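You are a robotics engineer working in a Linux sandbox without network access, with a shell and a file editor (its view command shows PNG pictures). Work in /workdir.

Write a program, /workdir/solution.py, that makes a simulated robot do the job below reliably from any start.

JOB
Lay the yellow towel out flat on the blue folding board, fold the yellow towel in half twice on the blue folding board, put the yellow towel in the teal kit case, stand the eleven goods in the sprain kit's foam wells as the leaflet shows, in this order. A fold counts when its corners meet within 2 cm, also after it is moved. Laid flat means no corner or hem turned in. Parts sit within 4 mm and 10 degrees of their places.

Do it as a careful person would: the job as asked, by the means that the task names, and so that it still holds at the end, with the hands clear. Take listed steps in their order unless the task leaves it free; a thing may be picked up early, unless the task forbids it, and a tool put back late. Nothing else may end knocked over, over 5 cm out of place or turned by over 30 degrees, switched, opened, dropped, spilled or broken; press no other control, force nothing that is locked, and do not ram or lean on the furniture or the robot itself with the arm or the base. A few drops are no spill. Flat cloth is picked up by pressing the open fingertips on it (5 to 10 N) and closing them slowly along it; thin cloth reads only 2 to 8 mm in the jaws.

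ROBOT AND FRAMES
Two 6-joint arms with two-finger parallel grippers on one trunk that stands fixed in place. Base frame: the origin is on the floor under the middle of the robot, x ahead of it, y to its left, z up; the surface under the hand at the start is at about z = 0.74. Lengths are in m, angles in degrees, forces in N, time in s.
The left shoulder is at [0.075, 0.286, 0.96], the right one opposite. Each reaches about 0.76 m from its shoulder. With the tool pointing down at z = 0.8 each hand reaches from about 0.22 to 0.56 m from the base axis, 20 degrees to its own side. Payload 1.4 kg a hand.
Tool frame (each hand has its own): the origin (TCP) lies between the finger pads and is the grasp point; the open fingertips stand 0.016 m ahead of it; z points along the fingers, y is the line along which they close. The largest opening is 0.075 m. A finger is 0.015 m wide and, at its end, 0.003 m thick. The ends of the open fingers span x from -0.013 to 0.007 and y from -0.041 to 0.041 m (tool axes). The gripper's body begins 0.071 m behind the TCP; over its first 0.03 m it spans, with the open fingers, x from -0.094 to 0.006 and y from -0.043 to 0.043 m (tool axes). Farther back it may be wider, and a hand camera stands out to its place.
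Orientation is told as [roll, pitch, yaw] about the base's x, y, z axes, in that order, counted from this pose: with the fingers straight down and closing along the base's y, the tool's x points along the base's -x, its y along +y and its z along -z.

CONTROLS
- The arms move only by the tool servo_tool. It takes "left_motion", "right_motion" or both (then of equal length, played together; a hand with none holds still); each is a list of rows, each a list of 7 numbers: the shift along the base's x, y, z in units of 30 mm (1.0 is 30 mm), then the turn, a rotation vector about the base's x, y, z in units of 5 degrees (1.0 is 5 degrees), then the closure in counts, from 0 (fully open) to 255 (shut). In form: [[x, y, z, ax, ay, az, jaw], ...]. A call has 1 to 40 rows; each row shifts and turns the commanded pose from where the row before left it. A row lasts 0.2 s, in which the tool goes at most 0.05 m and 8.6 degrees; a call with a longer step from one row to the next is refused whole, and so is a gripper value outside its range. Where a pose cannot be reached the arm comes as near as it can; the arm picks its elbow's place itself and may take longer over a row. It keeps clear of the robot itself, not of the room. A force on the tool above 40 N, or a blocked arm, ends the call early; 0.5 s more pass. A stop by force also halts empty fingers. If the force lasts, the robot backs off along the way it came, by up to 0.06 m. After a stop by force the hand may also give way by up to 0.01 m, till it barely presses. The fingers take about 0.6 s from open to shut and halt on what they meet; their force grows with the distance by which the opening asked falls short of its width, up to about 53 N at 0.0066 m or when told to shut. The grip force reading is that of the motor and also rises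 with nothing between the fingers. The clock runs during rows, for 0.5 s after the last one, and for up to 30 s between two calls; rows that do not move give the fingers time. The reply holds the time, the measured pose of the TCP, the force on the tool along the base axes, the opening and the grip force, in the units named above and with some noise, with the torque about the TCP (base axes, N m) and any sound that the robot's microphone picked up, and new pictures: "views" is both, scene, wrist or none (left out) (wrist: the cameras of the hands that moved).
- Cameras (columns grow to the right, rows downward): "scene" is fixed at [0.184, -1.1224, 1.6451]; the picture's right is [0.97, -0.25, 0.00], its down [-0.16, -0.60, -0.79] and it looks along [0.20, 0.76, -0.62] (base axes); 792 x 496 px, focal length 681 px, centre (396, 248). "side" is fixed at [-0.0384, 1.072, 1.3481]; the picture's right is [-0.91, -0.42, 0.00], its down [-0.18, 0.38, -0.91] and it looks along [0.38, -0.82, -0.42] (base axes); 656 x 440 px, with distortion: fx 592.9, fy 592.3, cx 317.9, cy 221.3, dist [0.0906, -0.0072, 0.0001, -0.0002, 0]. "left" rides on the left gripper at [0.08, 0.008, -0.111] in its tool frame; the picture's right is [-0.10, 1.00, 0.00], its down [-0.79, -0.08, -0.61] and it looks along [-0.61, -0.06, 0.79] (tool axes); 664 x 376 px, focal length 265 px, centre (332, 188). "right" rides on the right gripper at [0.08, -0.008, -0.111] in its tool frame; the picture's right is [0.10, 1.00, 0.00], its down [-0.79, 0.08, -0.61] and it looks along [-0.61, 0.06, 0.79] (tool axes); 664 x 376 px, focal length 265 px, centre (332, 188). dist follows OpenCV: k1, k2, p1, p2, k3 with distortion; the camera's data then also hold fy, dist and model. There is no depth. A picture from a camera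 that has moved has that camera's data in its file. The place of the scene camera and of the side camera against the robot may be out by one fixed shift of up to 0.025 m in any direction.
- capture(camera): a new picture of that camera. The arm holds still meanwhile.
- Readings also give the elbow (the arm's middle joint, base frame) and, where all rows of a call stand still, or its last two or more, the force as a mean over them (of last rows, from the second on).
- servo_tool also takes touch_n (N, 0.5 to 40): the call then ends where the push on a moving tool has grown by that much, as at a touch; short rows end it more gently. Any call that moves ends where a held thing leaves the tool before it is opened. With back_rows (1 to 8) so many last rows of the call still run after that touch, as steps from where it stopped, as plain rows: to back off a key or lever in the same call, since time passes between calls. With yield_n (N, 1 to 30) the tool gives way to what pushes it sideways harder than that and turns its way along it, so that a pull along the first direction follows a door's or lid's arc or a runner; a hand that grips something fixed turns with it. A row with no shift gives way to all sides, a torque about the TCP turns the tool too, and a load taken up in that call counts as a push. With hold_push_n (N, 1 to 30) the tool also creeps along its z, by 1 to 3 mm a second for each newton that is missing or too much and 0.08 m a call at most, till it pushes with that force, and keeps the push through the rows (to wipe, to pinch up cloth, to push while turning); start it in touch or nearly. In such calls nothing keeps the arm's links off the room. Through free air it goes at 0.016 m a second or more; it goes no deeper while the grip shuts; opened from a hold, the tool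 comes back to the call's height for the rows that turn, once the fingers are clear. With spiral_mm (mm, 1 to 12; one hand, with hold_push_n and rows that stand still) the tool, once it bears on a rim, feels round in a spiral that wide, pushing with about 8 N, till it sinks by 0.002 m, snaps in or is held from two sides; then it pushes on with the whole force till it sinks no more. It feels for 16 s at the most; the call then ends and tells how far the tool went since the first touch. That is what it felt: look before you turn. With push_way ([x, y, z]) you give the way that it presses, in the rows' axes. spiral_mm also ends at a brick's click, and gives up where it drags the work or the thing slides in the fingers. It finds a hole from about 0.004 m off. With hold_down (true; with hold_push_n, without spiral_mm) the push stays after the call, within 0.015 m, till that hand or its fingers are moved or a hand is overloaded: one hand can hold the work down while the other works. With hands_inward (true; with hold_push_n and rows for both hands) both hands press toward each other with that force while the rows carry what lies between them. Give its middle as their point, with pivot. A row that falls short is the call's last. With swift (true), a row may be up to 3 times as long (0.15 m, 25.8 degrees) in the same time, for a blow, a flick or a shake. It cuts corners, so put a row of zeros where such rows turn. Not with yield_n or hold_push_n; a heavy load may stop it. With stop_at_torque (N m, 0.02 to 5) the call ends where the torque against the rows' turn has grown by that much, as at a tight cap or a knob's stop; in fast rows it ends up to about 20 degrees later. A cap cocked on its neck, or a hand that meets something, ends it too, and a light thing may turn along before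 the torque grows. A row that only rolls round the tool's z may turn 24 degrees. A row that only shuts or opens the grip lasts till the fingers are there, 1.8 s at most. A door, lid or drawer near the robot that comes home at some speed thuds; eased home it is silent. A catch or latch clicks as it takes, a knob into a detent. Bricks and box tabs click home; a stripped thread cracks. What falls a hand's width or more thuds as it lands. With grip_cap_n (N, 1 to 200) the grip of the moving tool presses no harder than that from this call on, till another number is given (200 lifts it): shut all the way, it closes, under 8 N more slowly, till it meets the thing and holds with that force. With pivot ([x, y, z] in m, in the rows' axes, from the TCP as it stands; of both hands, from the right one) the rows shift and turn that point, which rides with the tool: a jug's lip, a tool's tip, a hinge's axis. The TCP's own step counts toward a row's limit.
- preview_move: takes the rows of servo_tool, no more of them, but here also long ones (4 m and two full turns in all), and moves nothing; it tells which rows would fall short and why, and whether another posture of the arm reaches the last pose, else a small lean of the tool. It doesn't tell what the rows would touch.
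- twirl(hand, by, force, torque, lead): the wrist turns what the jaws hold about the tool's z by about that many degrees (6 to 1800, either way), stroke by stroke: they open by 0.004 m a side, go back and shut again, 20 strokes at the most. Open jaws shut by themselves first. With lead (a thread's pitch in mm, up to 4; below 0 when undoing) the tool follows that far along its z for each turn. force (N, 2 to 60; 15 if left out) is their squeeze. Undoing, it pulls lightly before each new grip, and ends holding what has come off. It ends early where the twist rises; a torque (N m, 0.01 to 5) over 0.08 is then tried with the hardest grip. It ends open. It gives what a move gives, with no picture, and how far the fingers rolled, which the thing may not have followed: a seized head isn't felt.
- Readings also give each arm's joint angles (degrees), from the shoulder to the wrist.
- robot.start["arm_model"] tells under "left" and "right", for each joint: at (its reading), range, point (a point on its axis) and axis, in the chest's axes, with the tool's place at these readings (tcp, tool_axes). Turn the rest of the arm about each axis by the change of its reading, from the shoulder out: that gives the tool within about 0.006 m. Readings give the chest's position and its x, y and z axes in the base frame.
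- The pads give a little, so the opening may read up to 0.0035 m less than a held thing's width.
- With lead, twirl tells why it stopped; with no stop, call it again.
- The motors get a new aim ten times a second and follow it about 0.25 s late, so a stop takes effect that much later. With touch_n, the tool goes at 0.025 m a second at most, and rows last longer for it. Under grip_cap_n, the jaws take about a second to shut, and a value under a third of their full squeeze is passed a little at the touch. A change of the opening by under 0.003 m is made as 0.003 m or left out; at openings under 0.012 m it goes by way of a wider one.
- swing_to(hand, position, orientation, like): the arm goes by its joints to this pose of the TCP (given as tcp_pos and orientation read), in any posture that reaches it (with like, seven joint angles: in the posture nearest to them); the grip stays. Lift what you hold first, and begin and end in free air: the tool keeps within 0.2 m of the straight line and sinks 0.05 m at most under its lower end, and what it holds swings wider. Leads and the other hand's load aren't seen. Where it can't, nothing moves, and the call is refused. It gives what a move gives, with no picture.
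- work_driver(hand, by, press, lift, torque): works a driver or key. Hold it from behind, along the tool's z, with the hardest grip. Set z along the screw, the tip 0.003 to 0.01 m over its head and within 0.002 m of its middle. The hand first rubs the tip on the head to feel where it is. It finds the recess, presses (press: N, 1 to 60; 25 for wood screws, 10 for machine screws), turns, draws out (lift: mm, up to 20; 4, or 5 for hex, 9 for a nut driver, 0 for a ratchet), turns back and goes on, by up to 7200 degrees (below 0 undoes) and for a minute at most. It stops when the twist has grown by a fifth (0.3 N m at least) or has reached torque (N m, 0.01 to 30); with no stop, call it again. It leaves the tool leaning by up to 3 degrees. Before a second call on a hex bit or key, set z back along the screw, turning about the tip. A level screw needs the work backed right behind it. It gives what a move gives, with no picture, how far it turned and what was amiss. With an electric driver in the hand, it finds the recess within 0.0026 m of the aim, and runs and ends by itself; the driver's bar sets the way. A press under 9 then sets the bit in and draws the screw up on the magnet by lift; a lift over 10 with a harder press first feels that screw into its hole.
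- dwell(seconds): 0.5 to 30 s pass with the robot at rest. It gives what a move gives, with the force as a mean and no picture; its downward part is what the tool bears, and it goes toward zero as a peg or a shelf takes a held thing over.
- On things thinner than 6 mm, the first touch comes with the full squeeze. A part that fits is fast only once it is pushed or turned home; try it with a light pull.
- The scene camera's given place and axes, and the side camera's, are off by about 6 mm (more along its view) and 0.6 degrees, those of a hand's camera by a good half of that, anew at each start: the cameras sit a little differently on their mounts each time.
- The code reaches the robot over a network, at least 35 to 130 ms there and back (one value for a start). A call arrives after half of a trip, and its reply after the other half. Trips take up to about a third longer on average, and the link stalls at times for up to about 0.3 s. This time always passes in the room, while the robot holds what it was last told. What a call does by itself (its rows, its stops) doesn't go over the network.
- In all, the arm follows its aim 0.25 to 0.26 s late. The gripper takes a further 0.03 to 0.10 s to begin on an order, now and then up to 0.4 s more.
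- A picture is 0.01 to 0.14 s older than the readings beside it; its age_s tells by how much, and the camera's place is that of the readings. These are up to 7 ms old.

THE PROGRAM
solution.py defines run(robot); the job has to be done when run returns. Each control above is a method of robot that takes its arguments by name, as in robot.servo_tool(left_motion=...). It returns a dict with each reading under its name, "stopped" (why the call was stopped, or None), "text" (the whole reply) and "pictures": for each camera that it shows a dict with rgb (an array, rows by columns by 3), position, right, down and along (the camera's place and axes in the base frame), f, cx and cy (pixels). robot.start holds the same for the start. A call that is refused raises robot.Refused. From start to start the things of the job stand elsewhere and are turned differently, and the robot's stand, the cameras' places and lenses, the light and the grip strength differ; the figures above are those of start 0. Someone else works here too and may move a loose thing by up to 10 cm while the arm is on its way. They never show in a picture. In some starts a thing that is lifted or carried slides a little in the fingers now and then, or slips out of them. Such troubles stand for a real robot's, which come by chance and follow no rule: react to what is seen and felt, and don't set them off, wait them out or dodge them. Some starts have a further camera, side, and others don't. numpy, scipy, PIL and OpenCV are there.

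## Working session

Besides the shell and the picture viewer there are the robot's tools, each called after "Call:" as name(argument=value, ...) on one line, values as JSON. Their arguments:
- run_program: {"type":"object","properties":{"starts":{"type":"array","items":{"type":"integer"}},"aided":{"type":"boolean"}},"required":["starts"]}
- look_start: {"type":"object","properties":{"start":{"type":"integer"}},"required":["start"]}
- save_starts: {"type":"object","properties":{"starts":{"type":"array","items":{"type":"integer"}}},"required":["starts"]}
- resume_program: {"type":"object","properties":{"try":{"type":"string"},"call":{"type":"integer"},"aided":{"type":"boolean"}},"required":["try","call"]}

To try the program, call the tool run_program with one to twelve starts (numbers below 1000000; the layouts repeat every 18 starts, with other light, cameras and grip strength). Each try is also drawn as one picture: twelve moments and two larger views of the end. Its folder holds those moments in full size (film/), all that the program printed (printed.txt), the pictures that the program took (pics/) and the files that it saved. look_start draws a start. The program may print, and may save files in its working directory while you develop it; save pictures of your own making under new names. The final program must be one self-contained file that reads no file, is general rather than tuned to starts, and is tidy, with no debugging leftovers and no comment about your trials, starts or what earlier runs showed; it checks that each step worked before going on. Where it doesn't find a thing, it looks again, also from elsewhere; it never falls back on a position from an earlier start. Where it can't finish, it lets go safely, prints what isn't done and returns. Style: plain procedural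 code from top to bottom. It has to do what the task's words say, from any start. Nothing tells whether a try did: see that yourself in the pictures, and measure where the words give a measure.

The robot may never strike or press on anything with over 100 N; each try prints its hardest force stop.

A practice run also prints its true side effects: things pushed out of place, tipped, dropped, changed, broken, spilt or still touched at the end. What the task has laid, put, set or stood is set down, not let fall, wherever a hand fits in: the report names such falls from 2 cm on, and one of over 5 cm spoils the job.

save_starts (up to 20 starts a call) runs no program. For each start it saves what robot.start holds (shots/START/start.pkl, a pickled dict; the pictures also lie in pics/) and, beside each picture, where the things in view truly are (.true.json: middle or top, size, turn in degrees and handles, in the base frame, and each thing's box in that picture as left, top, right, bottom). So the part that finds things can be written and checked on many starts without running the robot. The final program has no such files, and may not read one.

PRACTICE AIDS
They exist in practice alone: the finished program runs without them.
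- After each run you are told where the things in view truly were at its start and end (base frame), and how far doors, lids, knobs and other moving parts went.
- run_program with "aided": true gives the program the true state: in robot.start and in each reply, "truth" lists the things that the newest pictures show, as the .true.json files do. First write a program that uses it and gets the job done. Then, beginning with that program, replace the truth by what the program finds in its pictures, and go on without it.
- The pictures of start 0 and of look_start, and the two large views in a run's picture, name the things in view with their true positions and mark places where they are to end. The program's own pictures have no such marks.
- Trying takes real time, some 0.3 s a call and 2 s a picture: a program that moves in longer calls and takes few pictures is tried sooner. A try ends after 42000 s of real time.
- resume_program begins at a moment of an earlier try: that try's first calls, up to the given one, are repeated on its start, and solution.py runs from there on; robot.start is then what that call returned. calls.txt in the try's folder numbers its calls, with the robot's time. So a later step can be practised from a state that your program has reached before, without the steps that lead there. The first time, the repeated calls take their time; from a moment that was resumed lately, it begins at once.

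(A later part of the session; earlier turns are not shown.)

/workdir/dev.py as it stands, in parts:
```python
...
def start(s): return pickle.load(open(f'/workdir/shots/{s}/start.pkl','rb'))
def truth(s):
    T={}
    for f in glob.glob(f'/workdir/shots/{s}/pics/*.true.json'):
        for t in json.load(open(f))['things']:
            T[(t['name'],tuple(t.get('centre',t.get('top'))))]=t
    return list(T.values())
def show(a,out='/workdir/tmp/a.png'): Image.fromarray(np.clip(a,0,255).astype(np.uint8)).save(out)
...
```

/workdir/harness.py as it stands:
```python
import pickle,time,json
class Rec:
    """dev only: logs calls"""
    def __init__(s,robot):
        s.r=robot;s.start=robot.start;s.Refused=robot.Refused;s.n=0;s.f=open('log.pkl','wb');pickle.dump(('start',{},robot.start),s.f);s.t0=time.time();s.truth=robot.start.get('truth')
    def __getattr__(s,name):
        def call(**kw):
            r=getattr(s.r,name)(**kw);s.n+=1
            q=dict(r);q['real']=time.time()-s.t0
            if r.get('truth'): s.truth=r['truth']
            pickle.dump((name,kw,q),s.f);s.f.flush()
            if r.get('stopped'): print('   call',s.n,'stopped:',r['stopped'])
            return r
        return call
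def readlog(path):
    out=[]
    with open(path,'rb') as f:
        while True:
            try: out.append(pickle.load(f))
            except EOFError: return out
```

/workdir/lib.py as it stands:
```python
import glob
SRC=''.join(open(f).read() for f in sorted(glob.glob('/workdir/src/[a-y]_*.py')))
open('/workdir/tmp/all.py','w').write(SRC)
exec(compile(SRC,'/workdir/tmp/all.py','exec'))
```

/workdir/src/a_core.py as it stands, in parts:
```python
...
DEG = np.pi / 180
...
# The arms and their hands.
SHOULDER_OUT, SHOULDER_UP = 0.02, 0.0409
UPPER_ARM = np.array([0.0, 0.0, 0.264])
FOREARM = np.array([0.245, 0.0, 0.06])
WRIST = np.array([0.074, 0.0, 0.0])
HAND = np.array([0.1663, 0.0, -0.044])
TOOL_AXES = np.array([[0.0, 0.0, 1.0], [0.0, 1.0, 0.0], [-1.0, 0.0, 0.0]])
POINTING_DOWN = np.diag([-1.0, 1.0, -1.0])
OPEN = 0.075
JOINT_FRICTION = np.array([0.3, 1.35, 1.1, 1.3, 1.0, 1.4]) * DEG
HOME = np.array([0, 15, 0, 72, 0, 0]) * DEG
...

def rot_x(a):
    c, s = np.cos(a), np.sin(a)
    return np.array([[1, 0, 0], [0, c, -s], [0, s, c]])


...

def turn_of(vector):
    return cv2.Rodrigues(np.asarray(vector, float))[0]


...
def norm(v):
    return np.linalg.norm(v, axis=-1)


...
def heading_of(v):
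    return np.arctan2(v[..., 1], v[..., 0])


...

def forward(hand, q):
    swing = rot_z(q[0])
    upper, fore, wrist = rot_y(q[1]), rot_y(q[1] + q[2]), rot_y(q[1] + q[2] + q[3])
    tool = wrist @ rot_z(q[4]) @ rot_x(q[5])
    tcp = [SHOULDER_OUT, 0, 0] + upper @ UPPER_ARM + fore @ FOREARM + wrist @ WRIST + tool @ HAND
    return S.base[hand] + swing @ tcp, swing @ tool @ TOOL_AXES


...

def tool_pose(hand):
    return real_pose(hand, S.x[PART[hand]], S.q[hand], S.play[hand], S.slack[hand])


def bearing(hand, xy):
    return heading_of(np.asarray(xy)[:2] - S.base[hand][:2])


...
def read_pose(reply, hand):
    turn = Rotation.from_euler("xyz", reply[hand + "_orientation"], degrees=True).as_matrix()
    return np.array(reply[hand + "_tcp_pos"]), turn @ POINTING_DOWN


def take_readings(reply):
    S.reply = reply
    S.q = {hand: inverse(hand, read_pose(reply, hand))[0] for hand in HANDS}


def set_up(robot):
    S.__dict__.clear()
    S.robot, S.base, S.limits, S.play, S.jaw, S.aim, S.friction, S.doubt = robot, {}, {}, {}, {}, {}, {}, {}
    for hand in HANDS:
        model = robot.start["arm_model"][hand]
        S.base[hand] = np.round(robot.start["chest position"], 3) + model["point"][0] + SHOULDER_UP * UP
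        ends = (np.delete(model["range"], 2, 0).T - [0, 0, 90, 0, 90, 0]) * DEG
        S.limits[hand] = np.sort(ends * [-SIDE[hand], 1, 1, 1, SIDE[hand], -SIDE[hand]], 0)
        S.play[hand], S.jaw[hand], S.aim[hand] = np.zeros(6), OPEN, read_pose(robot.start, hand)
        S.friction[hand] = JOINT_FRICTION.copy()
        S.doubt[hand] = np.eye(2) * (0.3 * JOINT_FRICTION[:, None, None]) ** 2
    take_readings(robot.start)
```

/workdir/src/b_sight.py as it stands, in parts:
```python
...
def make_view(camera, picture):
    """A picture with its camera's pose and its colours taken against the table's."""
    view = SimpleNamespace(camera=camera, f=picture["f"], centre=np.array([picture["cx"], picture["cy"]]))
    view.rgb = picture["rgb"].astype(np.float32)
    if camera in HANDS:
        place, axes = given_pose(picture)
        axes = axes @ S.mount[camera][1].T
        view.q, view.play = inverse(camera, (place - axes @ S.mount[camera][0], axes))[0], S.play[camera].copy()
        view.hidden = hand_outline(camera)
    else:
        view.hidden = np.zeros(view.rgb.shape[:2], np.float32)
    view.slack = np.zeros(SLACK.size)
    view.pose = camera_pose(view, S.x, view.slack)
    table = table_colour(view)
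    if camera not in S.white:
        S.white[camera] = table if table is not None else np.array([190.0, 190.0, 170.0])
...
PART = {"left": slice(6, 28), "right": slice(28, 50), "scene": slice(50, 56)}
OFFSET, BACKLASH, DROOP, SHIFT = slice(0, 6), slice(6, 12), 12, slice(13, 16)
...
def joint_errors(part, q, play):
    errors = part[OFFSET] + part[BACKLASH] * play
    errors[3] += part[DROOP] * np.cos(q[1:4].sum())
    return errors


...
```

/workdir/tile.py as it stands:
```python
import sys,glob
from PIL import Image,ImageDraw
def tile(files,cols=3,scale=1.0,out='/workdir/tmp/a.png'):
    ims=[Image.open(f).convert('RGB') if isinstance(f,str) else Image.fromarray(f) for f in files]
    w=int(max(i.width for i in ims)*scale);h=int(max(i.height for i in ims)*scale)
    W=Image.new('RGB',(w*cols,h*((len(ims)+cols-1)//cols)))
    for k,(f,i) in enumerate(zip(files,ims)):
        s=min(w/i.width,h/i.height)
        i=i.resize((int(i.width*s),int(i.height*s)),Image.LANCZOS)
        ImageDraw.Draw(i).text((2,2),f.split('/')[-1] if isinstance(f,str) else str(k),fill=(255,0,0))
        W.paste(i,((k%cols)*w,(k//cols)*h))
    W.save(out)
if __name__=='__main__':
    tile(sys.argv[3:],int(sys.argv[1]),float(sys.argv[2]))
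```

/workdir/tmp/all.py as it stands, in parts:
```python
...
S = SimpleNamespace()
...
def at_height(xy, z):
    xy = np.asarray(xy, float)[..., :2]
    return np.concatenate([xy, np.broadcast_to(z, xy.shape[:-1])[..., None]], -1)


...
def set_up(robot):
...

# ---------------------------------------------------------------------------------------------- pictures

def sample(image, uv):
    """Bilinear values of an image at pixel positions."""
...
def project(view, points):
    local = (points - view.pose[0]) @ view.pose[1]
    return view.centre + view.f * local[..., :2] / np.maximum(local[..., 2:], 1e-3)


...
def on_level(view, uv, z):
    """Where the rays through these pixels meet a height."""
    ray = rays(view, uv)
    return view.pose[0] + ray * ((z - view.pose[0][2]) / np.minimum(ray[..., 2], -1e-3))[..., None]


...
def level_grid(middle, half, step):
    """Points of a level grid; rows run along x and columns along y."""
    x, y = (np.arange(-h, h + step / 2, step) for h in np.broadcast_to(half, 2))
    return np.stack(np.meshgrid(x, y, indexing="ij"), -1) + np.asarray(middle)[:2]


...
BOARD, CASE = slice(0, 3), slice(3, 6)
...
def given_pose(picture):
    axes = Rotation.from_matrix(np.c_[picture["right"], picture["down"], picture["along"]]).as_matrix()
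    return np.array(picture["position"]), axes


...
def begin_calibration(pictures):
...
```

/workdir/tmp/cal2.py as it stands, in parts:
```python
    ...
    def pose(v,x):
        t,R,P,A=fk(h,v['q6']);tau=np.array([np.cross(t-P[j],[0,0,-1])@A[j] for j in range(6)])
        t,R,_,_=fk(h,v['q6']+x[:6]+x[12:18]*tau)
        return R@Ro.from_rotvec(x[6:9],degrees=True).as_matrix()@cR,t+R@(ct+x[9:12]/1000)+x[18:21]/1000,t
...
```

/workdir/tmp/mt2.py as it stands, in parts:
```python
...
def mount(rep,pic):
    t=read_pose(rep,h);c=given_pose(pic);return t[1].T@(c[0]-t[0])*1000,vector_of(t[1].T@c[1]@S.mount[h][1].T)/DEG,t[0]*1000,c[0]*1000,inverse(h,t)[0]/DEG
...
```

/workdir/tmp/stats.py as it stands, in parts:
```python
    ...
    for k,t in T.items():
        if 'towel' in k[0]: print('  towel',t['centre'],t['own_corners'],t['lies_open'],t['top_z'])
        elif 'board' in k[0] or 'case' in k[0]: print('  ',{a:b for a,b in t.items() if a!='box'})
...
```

View /workdir/tmp/a.png

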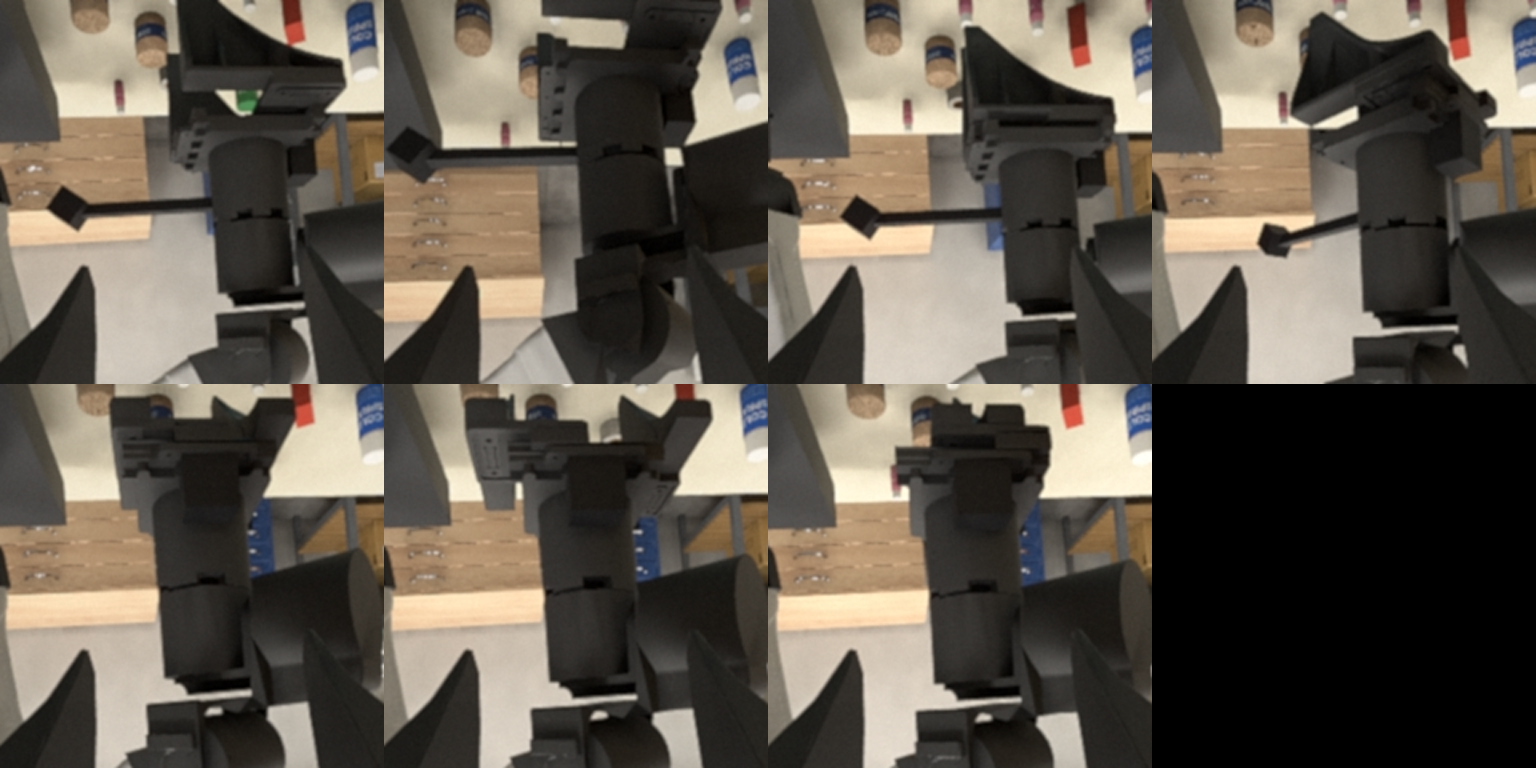

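```bash
cd /workdir && cat > tmp/t1.py <<'E'
import sys;sys.path.insert(0,'/workdir')
from lib import *
from dev import *
ims=[]
for s in range(18):
    st=start(s);T=[t for t in truth(s) if 'towel' in t['name']][0]
    class R: start=st
    set_up(R);views=begin_calibration(st['pictures']);v=views[1]
    c=np.array(T['centre'][:2]);g=level_grid(c,.135,.001)[::-1,::-1]
    im=np.ascontiguousarray(sample(v.rgb,project(v,at_height(g,.755))))
    for k,p in enumerate(T['own_corners']):
        p=on_level(v,project(v,np.array(p)),.755)
        uv=(135-(p[:2]-c)[::-1]*1000).astype(int);cv2.circle(im,tuple(uv),4,(255,0,0),1);cv2.putText(im,'%d:%d'%(k,T['own_corners'][k][2]*1000-746),tuple(uv+5),0,.35,(255,255,255))
    cv2.putText(im,f"{s} {T['lies_open']}",(3,12),0,.45,(255,0,0));ims.append(im)
    print(s,T['centre'],S.x[BOARD][:2],S.x[CASE])
show(np.vstack([np.hstack(ims[i:i+6]) for i in (0,6,12)]))
E
python3 tmp/t1.py
```

```text
0 [0.484, 0.161, 0.764] [0.4553 0.1994] [ 0.4499 -0.1487  0.0279]
1 [0.399, 0.265, 0.766] [0.4052 0.2491] [ 0.3909 -0.1103  0.1187]
2 [0.408, 0.326, 0.767] [0.457  0.3459] [ 0.4412  0.0059 -0.0808]
3 [0.337, 0.341, 0.763] [0.3584 0.3498] [0.3207 0.0253 0.0147]
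4 [0.395, 0.272, 0.763] [0.4045 0.2462] [ 0.3676 -0.0818 -0.0386]
5 [0.378, 0.231, 0.763] [0.4001 0.2012] [ 0.3771 -0.1282  0.0239]
6 [0.496, 0.319, 0.767] [0.4584 0.2996] [ 0.485  -0.0323 -0.0086]
7 [0.38, 0.325, 0.766] [0.3627 0.3508] [ 0.353   0.0277 -0.0013]
8 [0.353, 0.254, 0.764] [0.3558 0.2463] [ 0.3362 -0.0929  0.0155]
9 [0.484, 0.253, 0.764] [0.4551 0.2953] [ 0.4276 -0.083   0.0137]
10 [0.434, 0.375, 0.764] [0.4522 0.3485] [ 0.4528  0.0049 -0.0322]
11 [0.378, 0.362, 0.763] [0.3604 0.2969] [ 0.3262 -0.0341 -0.0424]
12 [0.428, 0.218, 0.764] [0.4076 0.2459] [ 0.4168 -0.0923 -0.1005]
13 [0.4, 0.268, 0.766] [0.4522 0.2486] [ 0.4421 -0.0986  0.0643]
14 [0.513, 0.331, 0.762] [0.4548 0.2964] [ 0.4579 -0.0509 -0.171 ]
15 [0.308, 0.282, 0.765] [0.3556 0.3021] [ 0.3703 -0.0355  0.0218]
16 [0.397, 0.237, 0.763] [0.4031 0.2485] [ 0.3883 -0.0923 -0.0232]
17 [0.34, 0.33, 0.766] [0.4043 0.3492] [ 0.4033 -0.0046  0.0141]
```

View /workdir/tmp/a.png

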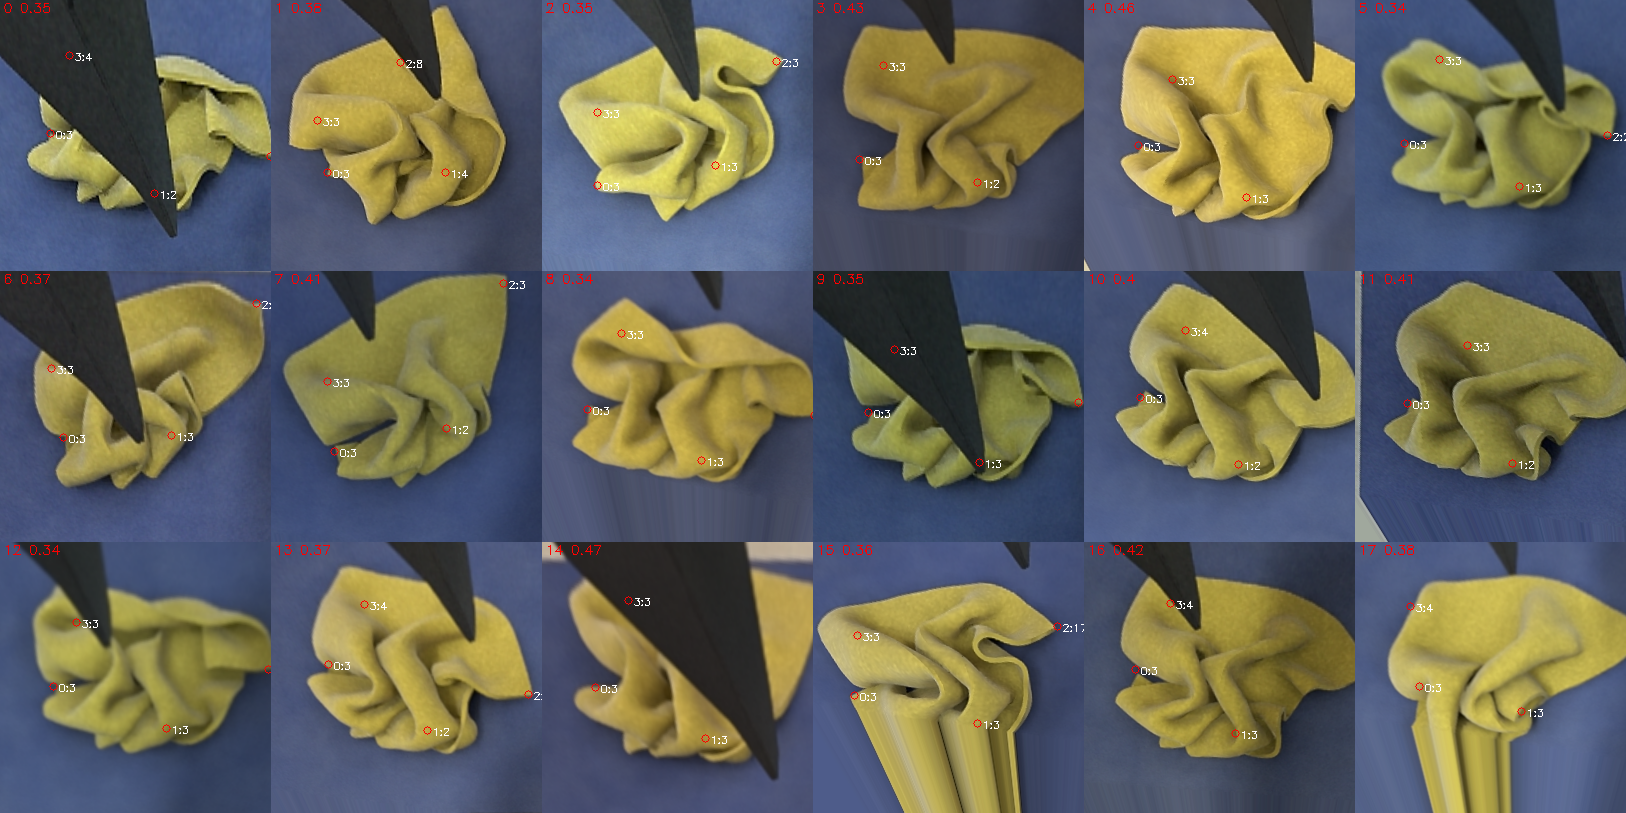

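```bash
cd /workdir && ls runs/003_start0/pics | tail -30 | tr '\n' ' '; cat > tmp/t2.py <<'E'
import sys;sys.path.insert(0,'/workdir')
from lib import *
from dev import *
from harness import *
rows=[]
for s in (0,3,8,10):
    L=readlog(f'runs/003_start{s}/log.pkl');ims=[]
    for i,(n,kw,r) in enumerate(L):
        if i>=37:
            for c,p in r.get('pictures',{}).items():
                T=[t for t in (r.get('truth') or []) if 'towel' in t['name']]
                print(s,i,c,T and (T[0]['own_corners'],T[0]['lies_open']))
                rgb=p['rgb']
                if c=='scene':
                    b=T[0]['box'] if T else [300,100,400,200];cx,cy=(b[0]+b[2])//2,(b[1]+b[3])//2
                    rgb=cv2.resize(cv2.getRectSubPix(rgb,(200,150),(cx,cy)),(400,300),interpolation=cv2.INTER_CUBIC)
                else: rgb=cv2.resize(rgb[:,82:583],(400,300))
                ims.append(rgb)
    rows.append(np.hstack((ims+[ims[0]*0]*4)[:4]))
show(np.vstack(rows))
E
python3 tmp/t2.py
```

```text
028_left.json 028_left.png 030_left.json 030_left.png 033_left.json 033_left.png 035_left.json 035_left.png 037_left.json 037_left.png 038_scene.json 038_scene.png 040_left.json 040_left.png 044_left.json 044_left.png 045_scene.json 045_scene.png 047_scene.json 047_scene.png 048_side.json 048_side.png 049_left.json 049_left.png 051_scene.json 051_scene.png 054_scene.json 054_scene.png 055_left.json 055_left.png 0 38 left ([[0.491, 0.249, 0.749], [0.43, 0.143, 0.748], [0.485, 0.03, 0.748], [0.573, 0.233, 0.751]], 0.35)
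0 39 scene ([[0.491, 0.249, 0.749], [0.43, 0.143, 0.748], [0.485, 0.03, 0.748], [0.573, 0.233, 0.751]], 0.35)Traceback (most recent call last):
  File "/workdir/tmp/t2.py", line 15, in <module>
    b=T[0]['box'] if T else [300,100,400,200];cx,cy=(b[0]+b[2])//2,(b[1]+b[3])//2
      ~~~~^^^^^^^
KeyError: 'box'
```

View /workdir/tmp/a.png

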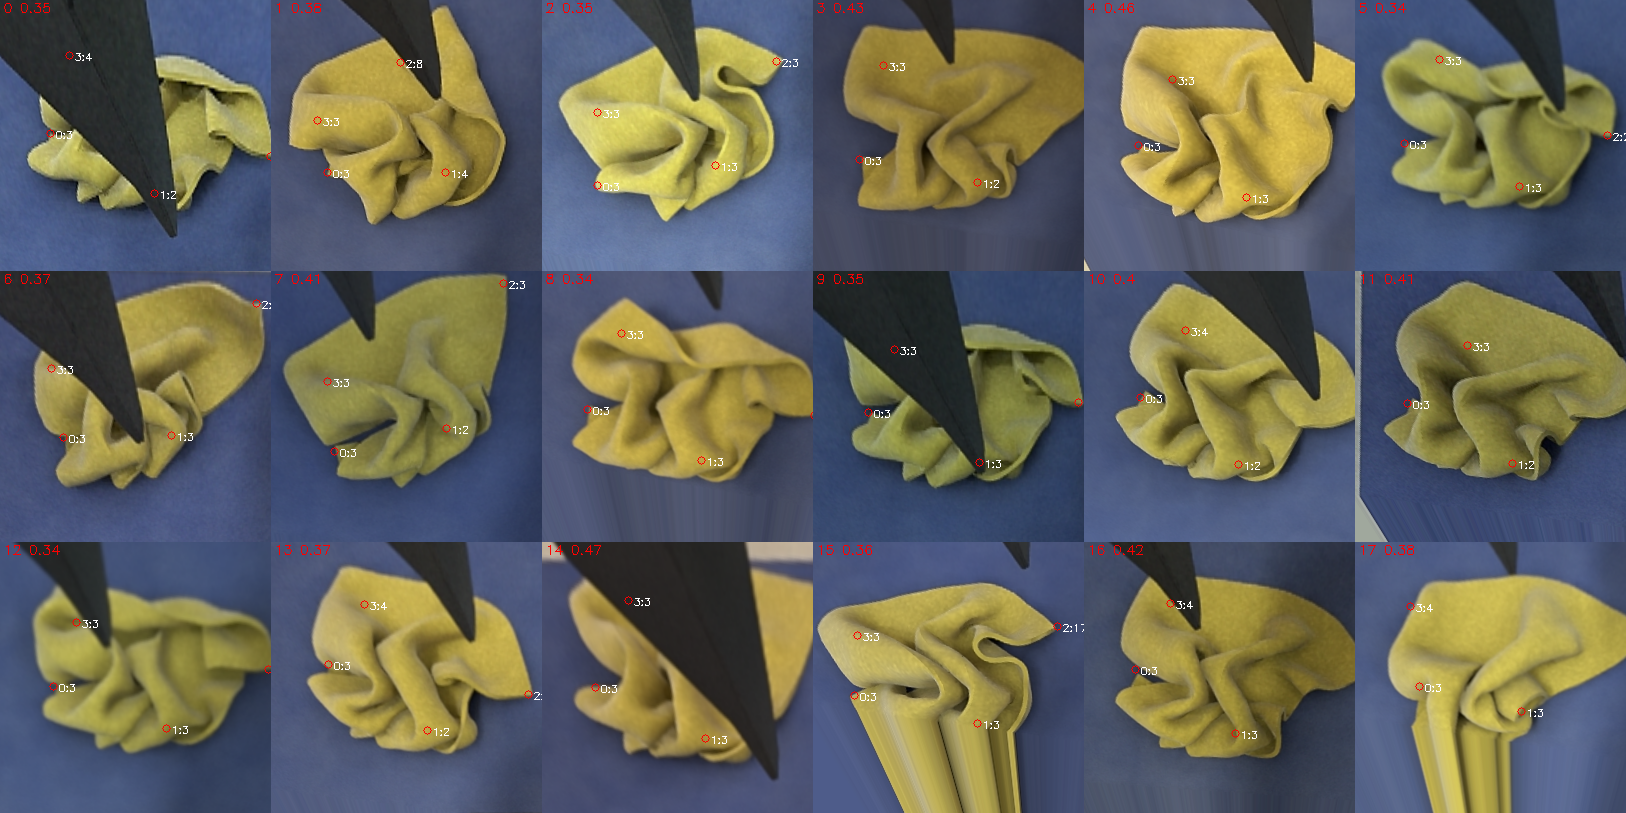

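```bash
cd /workdir && cat >> lib.py <<'E'
import os,sys
if '/runs/' not in os.getcwd() and os.path.exists('/workdir/tmp/a.png'): os.remove('/workdir/tmp/a.png')
E
cat > tmp/t2.py <<'E'
import sys;sys.path.insert(0,'/workdir')
from lib import *
from dev import *
from harness import *
rows=[]
for s in (0,3,8,10):
    L=readlog(f'runs/003_start{s}/log.pkl');ims=[]
    for i,(n,kw,r) in enumerate(L):
        if i>=47:
            for c,p in r.get('pictures',{}).items():
                T=[t for t in (r.get('truth') or []) if 'towel' in t['name']]
                if c=='side' or not T: continue
                rgb=p['rgb'].copy();v=SimpleNamespace(pose=given_pose(p),f=p['f'],centre=np.array([p['cx'],p['cy']]))
                if c=='scene':
                    print(s,i,c,T[0]['own_corners'],T[0]['lies_open'])
                    uv=project(v,np.array(T[0]['centre']))
                    rgb=cv2.resize(cv2.getRectSubPix(rgb,(200,200),tuple(uv)),(280,280),interpolation=cv2.INTER_CUBIC)
                else: rgb=cv2.resize(rgb[:,144:520],(280,280))
                ims.append(rgb)
    rows.append(np.hstack((ims+[ims[0]*0]*5)[:5]))
show(np.vstack(rows))
E
python3 tmp/t2.py
```

```text
0 48 scene [[0.511, 0.238, 0.749], [0.374, 0.259, 0.749], [0.429, 0.007, 0.762], [0.507, 0.278, 0.794]] 0.35
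3 48 scene [[0.329, 0.443, 0.749], [0.31, 0.297, 0.749], [0.351, 0.142, 0.749], [0.378, 0.322, 0.75]] 0.39
8 48 scene [[0.358, 0.339, 0.749], [0.369, 0.18, 0.749], [0.351, 0.033, 0.744], [0.384, 0.187, 0.749]] 0.45
10 48 scene [[0.464, 0.433, 0.749], [0.464, 0.276, 0.749], [0.438, 0.139, 0.761], [0.539, 0.287, 0.749]] 0.39
```

View /workdir/tmp/a.png

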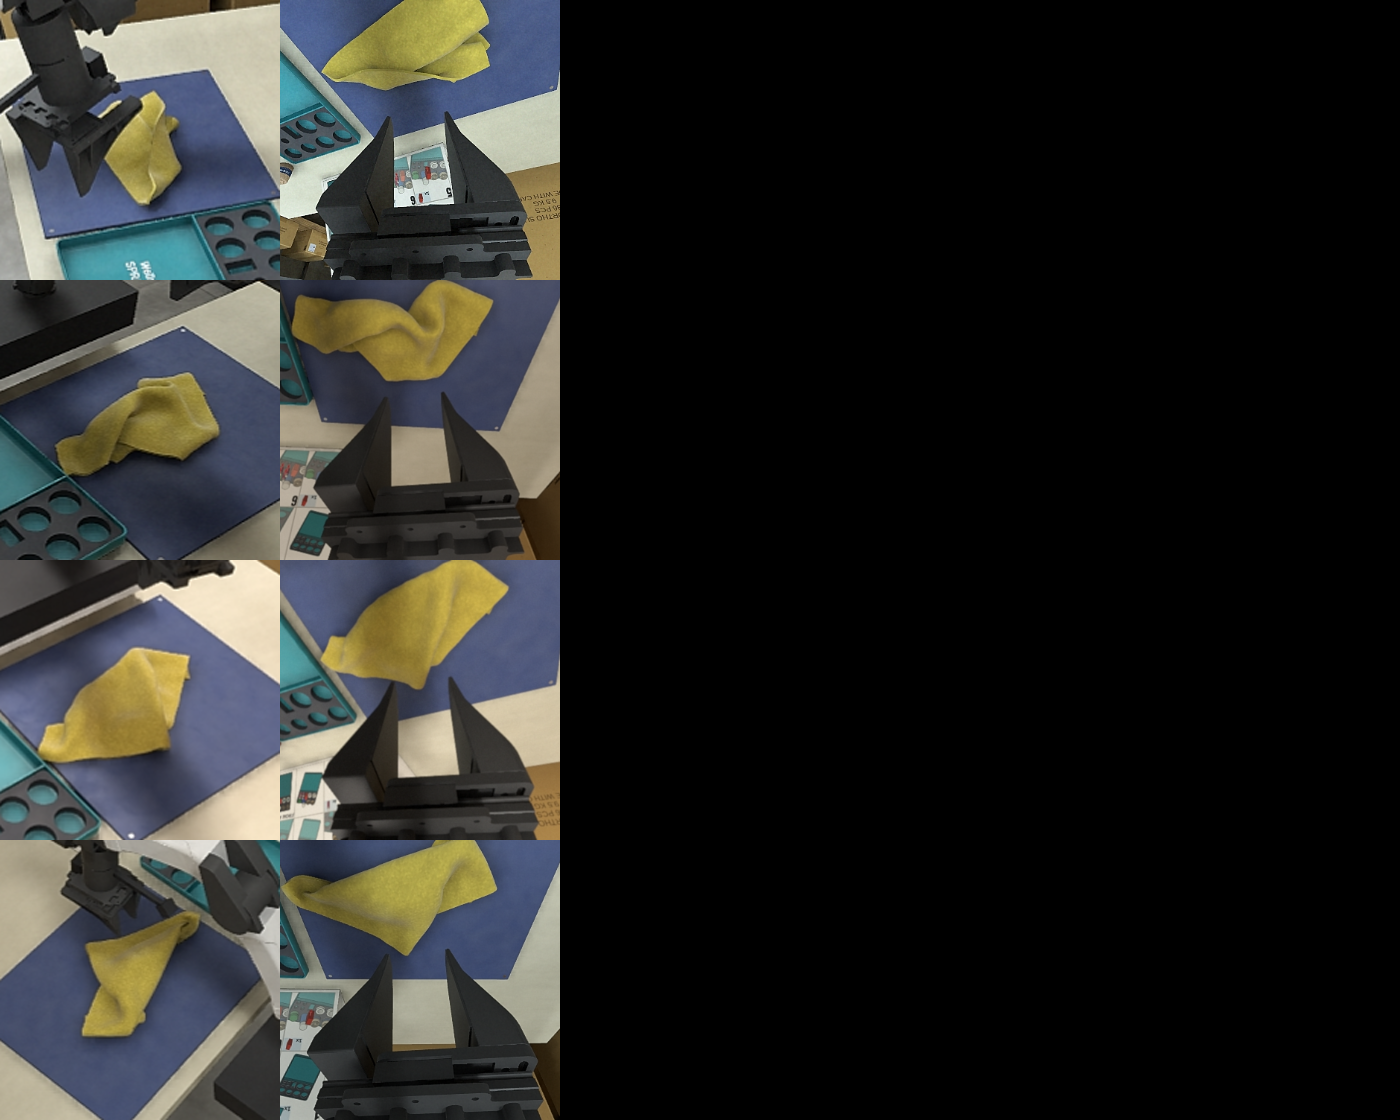

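```bash
cd /workdir && cat > tmp/t2.py <<'E'
import sys;sys.path.insert(0,'/workdir')
from lib import *
from dev import *
from harness import *
ims=[]
for s in (0,3,8,10):
    L=readlog(f'runs/003_start{s}/log.pkl');row=[]
    for i,(n,kw,r) in enumerate(L):
        if s==3 and i>=36 and n=='servo_tool': print(i,len(kw['left_motion']),r['left_tcp_pos'],r['clock'],round(r['real']),r['left_gripper_width'])
        if 40<=i<47:
            for c,p in r.get('pictures',{}).items():
                T=[t for t in (r.get('truth') or []) if 'towel' in t['name']]
                if c=='left' or not T: continue
                rgb=p['rgb'].copy();v=SimpleNamespace(pose=given_pose(p),f=p['f'],centre=np.array([p['cx'],p['cy']]))
                print(s,i,c,T[0]['own_corners'],T[0]['lies_open'])
                uv=project(v,np.array(T[0]['centre']))
                row.append(cv2.resize(cv2.getRectSubPix(rgb,(200,240),tuple(uv)),(250,300),interpolation=cv2.INTER_CUBIC))
    ims+=(row+[row[0]*0]*3)[:3]
show(np.vstack([np.hstack(ims[:6]),np.hstack(ims[6:])]))
E
python3 tmp/t2.py
```

```text
0 41 scene [[0.508, 0.246, 0.749], [0.389, 0.242, 0.822], [0.458, 0.253, 1.061], [0.446, 0.324, 0.821]] 0.13
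0 42 side [[0.511, 0.241, 0.749], [0.389, 0.269, 0.822], [0.457, 0.253, 1.061], [0.467, 0.335, 0.823]] 0.14
0 45 scene [[0.511, 0.238, 0.749], [0.374, 0.26, 0.749], [0.441, 0.025, 0.783], [0.51, 0.273, 0.801]] 0.35
36 5 [0.3881, 0.1884, 0.7677] 38.5 163 0.0601
37 14 [0.3934, 0.1954, 0.7634] 43.1 215 0.0034
40 18 [0.3586, 0.3994, 1.0917] 47.4 266 0.0031
3 41 scene [[0.326, 0.441, 0.749], [0.347, 0.382, 0.823], [0.36, 0.398, 1.073], [0.418, 0.365, 0.825]] 0.12
3 42 side [[0.328, 0.444, 0.749], [0.344, 0.392, 0.823], [0.359, 0.398, 1.073], [0.413, 0.363, 0.822]] 0.12
44 21 [0.342, 0.1565, 0.7863] 52.5 327 0.0031
3 45 scene [[0.329, 0.443, 0.749], [0.31, 0.297, 0.749], [0.339, 0.16, 0.769], [0.378, 0.322, 0.75]] 0.38
46 2 [0.3427, 0.1563, 0.7867] 54.2 347 0.04
47 12 [0.3231, 0.3428, 0.9823] 57.1 359 0.04
8 41 scene [[0.358, 0.346, 0.749], [0.439, 0.268, 0.829], [0.379, 0.294, 1.072], [0.49, 0.299, 0.837]] 0.15
8 42 side [[0.358, 0.346, 0.749], [0.43, 0.265, 0.828], [0.378, 0.294, 1.072], [0.483, 0.286, 0.833]] 0.15
8 45 scene [[0.358, 0.339, 0.749], [0.369, 0.179, 0.749], [0.35, 0.057, 0.761], [0.384, 0.187, 0.749]] 0.43
10 41 scene [[0.482, 0.453, 0.749], [0.497, 0.367, 0.834], [0.458, 0.39, 1.075], [0.495, 0.358, 0.848]] 0.12
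10 42 side [[0.483, 0.453, 0.749], [0.497, 0.366, 0.833], [0.458, 0.39, 1.075], [0.495, 0.355, 0.848]] 0.12
10 45 scene [[0.464, 0.433, 0.749], [0.463, 0.276, 0.749], [0.44, 0.166, 0.775], [0.538, 0.286, 0.749]] 0.38
```

View /workdir/tmp/a.png

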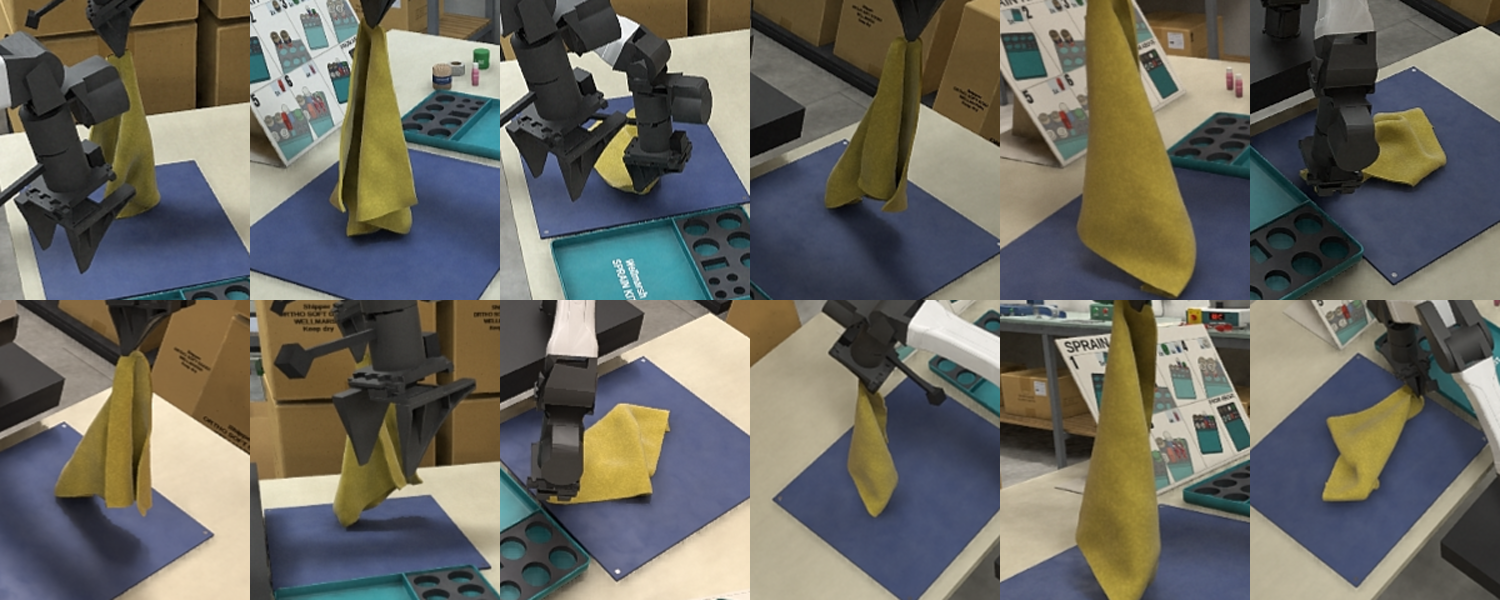

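```bash
cd /workdir
python3 - <<'E'
import sys;sys.path.insert(0,'/workdir')
from harness import *
L=readlog('/workdir/runs/003_start3/log.pkl');print(L[37][2]['text']);print(L[37][2].keys())
print([ (t['name'],t.get('centre'),t.get('size'),t.get('turn')) for t in L[0][2]['truth']])
E
python3 - <<'E'
import re
p='/workdir/src/a_core.py';s=open(p).read()
old=s[s.index("def rot_x(a):"):s.index("def turn_of(vector):")]
new='''def rotation(axis, angle):
    """Rotation matrices about the x, y or z axis."""
    i, j = (axis + 1) % 3, (axis + 2) % 3
    m = np.zeros(np.shape(angle) + (3, 3))
    m[..., axis, axis] = 1
    m[..., i, i] = m[..., j, j] = np.cos(angle)
    m[..., j, i] = np.sin(angle)
    m[..., i, j] = -m[..., j, i]
    return m


def rot_x(a):
    return rotation(0, a)


def rot_y(a):
    return rotation(1, a)


def rot_z(a):
    return rotation(2, a)


def turned(axes, v):
    return (axes @ np.asarray(v, float)[..., None])[..., 0]


def stack(*parts):
    return np.stack(np.broadcast_arrays(*parts), -1)


def combinations(*options):
    return [grid.ravel() for grid in np.meshgrid(*options, indexing="ij")]


'''
s=s.replace(old,new)
old=s[s.index("def forward(hand, q):"):s.index("def tool_pose(hand):")]
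new='''def arm_points(hand, q):
    """The elbow, the two wrist joints and the TCP, with the tool's axes, for one set of joint angles or many."""
    swing, pitches = rot_z(q[..., 0]), np.cumsum(q[..., 1:4], -1)
    upper, fore, wrist = (swing @ rot_y(pitches[..., i]) for i in range(3))
    tool = wrist @ rot_z(q[..., 4]) @ rot_x(q[..., 5])
    elbow = S.base[hand] + swing @ SHOULDER + upper @ UPPER_ARM
    joint = elbow + fore @ FOREARM
    centre = joint + wrist @ WRIST
    return elbow, joint, centre, centre + tool @ HAND, tool @ TOOL_AXES


def forward(hand, q):
    return arm_points(hand, q)[3:]


def inverse(hand, pose):
    """The joint angles for one pose or many; the elbow comes out straight where it is too far."""
    tool = pose[1] @ TOOL_AXES.T
    centre = pose[0] - S.base[hand] - tool @ HAND
    swing = heading_of(centre)
    m = rot_z(-swing) @ tool
    pitch, yaw = np.arctan2(-m[..., 2, 0], m[..., 0, 0]), np.arcsin(np.clip(m[..., 1, 0], -1, 1))
    roll = np.arctan2(-m[..., 1, 2], m[..., 1, 1])
    out = norm(centre[..., :2]) - SHOULDER[0] - WRIST[0] * np.cos(pitch)
    up = centre[..., 2] + WRIST[0] * np.sin(pitch)
    a, b = norm(UPPER_ARM), norm(FOREARM)
    bend = np.arccos(np.clip((out ** 2 + up ** 2 - a ** 2 - b ** 2) / (2 * a * b), -1, 1))
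    shoulder = np.arctan2(out, up) - np.arctan2(b * np.sin(bend), a + b * np.cos(bend))
    elbow = bend + STRAIGHT
    return stack(swing, shoulder, elbow, pitch - shoulder - elbow, yaw, roll)


def jacobian(hand, q):
    places = forward(hand, q + np.vstack([np.zeros(6), 1e-6 * np.eye(6)]))[0]
    return (places[1:] - places[0]).T / 1e-6


def joints_for(hand, pose):
    """The motor angles that put the real tool at a pose."""
    part = S.x[PART[hand]]
    q = inverse(hand, (pose[0] - part[SHIFT], pose[1]))
    return q - joint_errors(part, q, S.play[hand]) - S.slack[hand]


def room_of(hand, q):
    """How far the joints stay from their ends and the elbow from being stretched."""
    low, high = S.limits[hand]
    return np.minimum(np.minimum(q - low, high - q).min(-1), 0.5 * (q[..., 2] - STRAIGHT - 20 * DEG))


'''
s=s.replace(old,new)
s=s.replace("SHOULDER_OUT, SHOULDER_UP = 0.02, 0.0409\n","SHOULDER_UP = 0.0409\nSHOULDER = np.array([0.02, 0.0, 0.0])\n")
s=s.replace("TOOL_AXES =","STRAIGHT = -np.arctan2(FOREARM[0], FOREARM[2])\nTOOL_AXES =",1)
s=s.replace("inverse(hand, read_pose(reply, hand))[0]","inverse(hand, read_pose(reply, hand))")
s=s.replace("JOINT_FRICTION = np.array([0.3, 1.35, 1.1, 1.3, 1.0, 1.4]) * DEG","JOINT_FRICTION = np.array([0.3, 1.7, 1.05, 1.35, 1.05, 1.15]) * DEG")
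s=s.replace("np.eye(2) * (0.3 * JOINT_FRICTION[:, None, None]) ** 2","np.eye(2) * (0.2 * JOINT_FRICTION[:, None, None]) ** 2")
s=s.replace("return heading_of(np.asarray(xy)[:2] - S.base[hand][:2])","return heading_of(np.asarray(xy)[..., :2] - S.base[hand][:2])")
open(p,'w').write(s)
p='/workdir/src/b_sight.py';s=open(p).read()
s=s.replace("errors = part[OFFSET] + part[BACKLASH] * play\n    errors[3] += part[DROOP] * np.cos(q[1:4].sum())\n    return errors","droop = part[DROOP] * np.cos(q[..., 1:4].sum(-1, keepdims=True)) * np.eye(6)[3]\n    return part[OFFSET] + part[BACKLASH] * play + droop")
s=s.replace("view.q, view.play = inverse(camera, (place - axes @ S.mount[camera][0], axes))[0], S.play[camera].copy()","view.q, view.play = inverse(camera, (place - axes @ S.mount[camera][0], axes)), S.play[camera].copy()")
open(p,'w').write(s)
E
```

```text
clock: 43.1
left_tcp_pos: [0.3934, 0.1954, 0.7634]
left_orientation: [2.6, -1.3, -16.2]
left_force: [0.0, 0.0, 10.6]
left_mean force: [-0.07, 0.13, 8.58]
left_moment: [-0.02, -0.1, 0.01]
left_gripper_width: 0.0034
left_finger_force: 52.0
left_joint angles: [18.4, 40.4, 0.0, 101.8, 36.6, 92.7, 2.2]
left_elbow: [0.2409, 0.2402, 1.1609]
right_tcp_pos: [0.3016, -0.2379, 1.0605]
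right_orientation: [3.9, -11.1, 22.2]
right_force: [2.0, 1.3, 1.6]
right_mean force: [2.2, 1.21, 1.82]
right_moment: [-0.05, -0.07, -0.02]
right_gripper_width: 0.0749
right_finger_force: 0.1
right_joint angles: [12.3, -2.1, 0.0, 87.2, 84.7, 84.2, -9.8]
right_elbow: [0.0701, -0.2982, 1.224]
left joints allow a turn about the tool's z of: [120.0, -120.0]
chest position: [-0.0001, 0.0, 0.9601]
chest axes: [[1.0, 0.0, 0.0002], [0.0, 1.0, 0.0001], [-0.0002, -0.0001, 1.0]]
dict_keys(['stopped', 'text', 'clock', 'left_tcp_pos', 'left_orientation', 'left_force', 'left_mean force', 'left_moment', 'left_gripper_width', 'left_finger_force', 'left_joint angles', 'left_elbow', 'right_tcp_pos', 'right_orientation', 'right_force', 'right_mean force', 'right_moment', 'right_gripper_width', 'right_finger_force', 'right_joint angles', 'right_elbow', "left joints allow a turn about the tool's z of", 'chest position', 'chest axes', 'truth', 'pictures', 'real'])
[('yellow towel', [0.337, 0.341, 0.763], None, None), ('blue folding board', None, [0.416, 0.376], None), ('teal kit case', None, [0.212, 0.204], None), ('teal kit case', [0.319, 0.025, 0.752], [0.222, 0.338, 0.024], None), ('beige crepe bandage', [0.177, -0.277, 0.765], [0.042, 0.042, 0.05], None), ('beige crepe bandage', [0.466, -0.339, 0.765], [0.042, 0.042, 0.05], None), ('blue spray can', [0.368, -0.284, 0.785], [0.035, 0.035, 0.09], None), ('green balm jar', [0.306, -0.375, 0.76], [0.039, 0.039, 0.041], None), ('white strapping roll', [0.456, -0.27, 0.752], [0.042, 0.042, 0.025], None), ('white strapping roll', [0.324, -0.145, 0.752], [0.042, 0.042, 0.025], None), ('red plaster box', [0.433, -0.204, 0.767], [0.022, 0.04, 0.055], None), ('pink saline vial', [0.319, -0.212, 0.766], [0.016, 0.016, 0.052], None), ('pink saline vial',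 [0.515, -0.24, 0.766], [0.016, 0.016, 0.052], None), ('pink saline vial', [0.556, -0.28, 0.766], [0.016, 0.016, 0.052], None), ('pink saline vial', [0.399, -0.372, 0.766], [0.016, 0.016, 0.052], None)]
```

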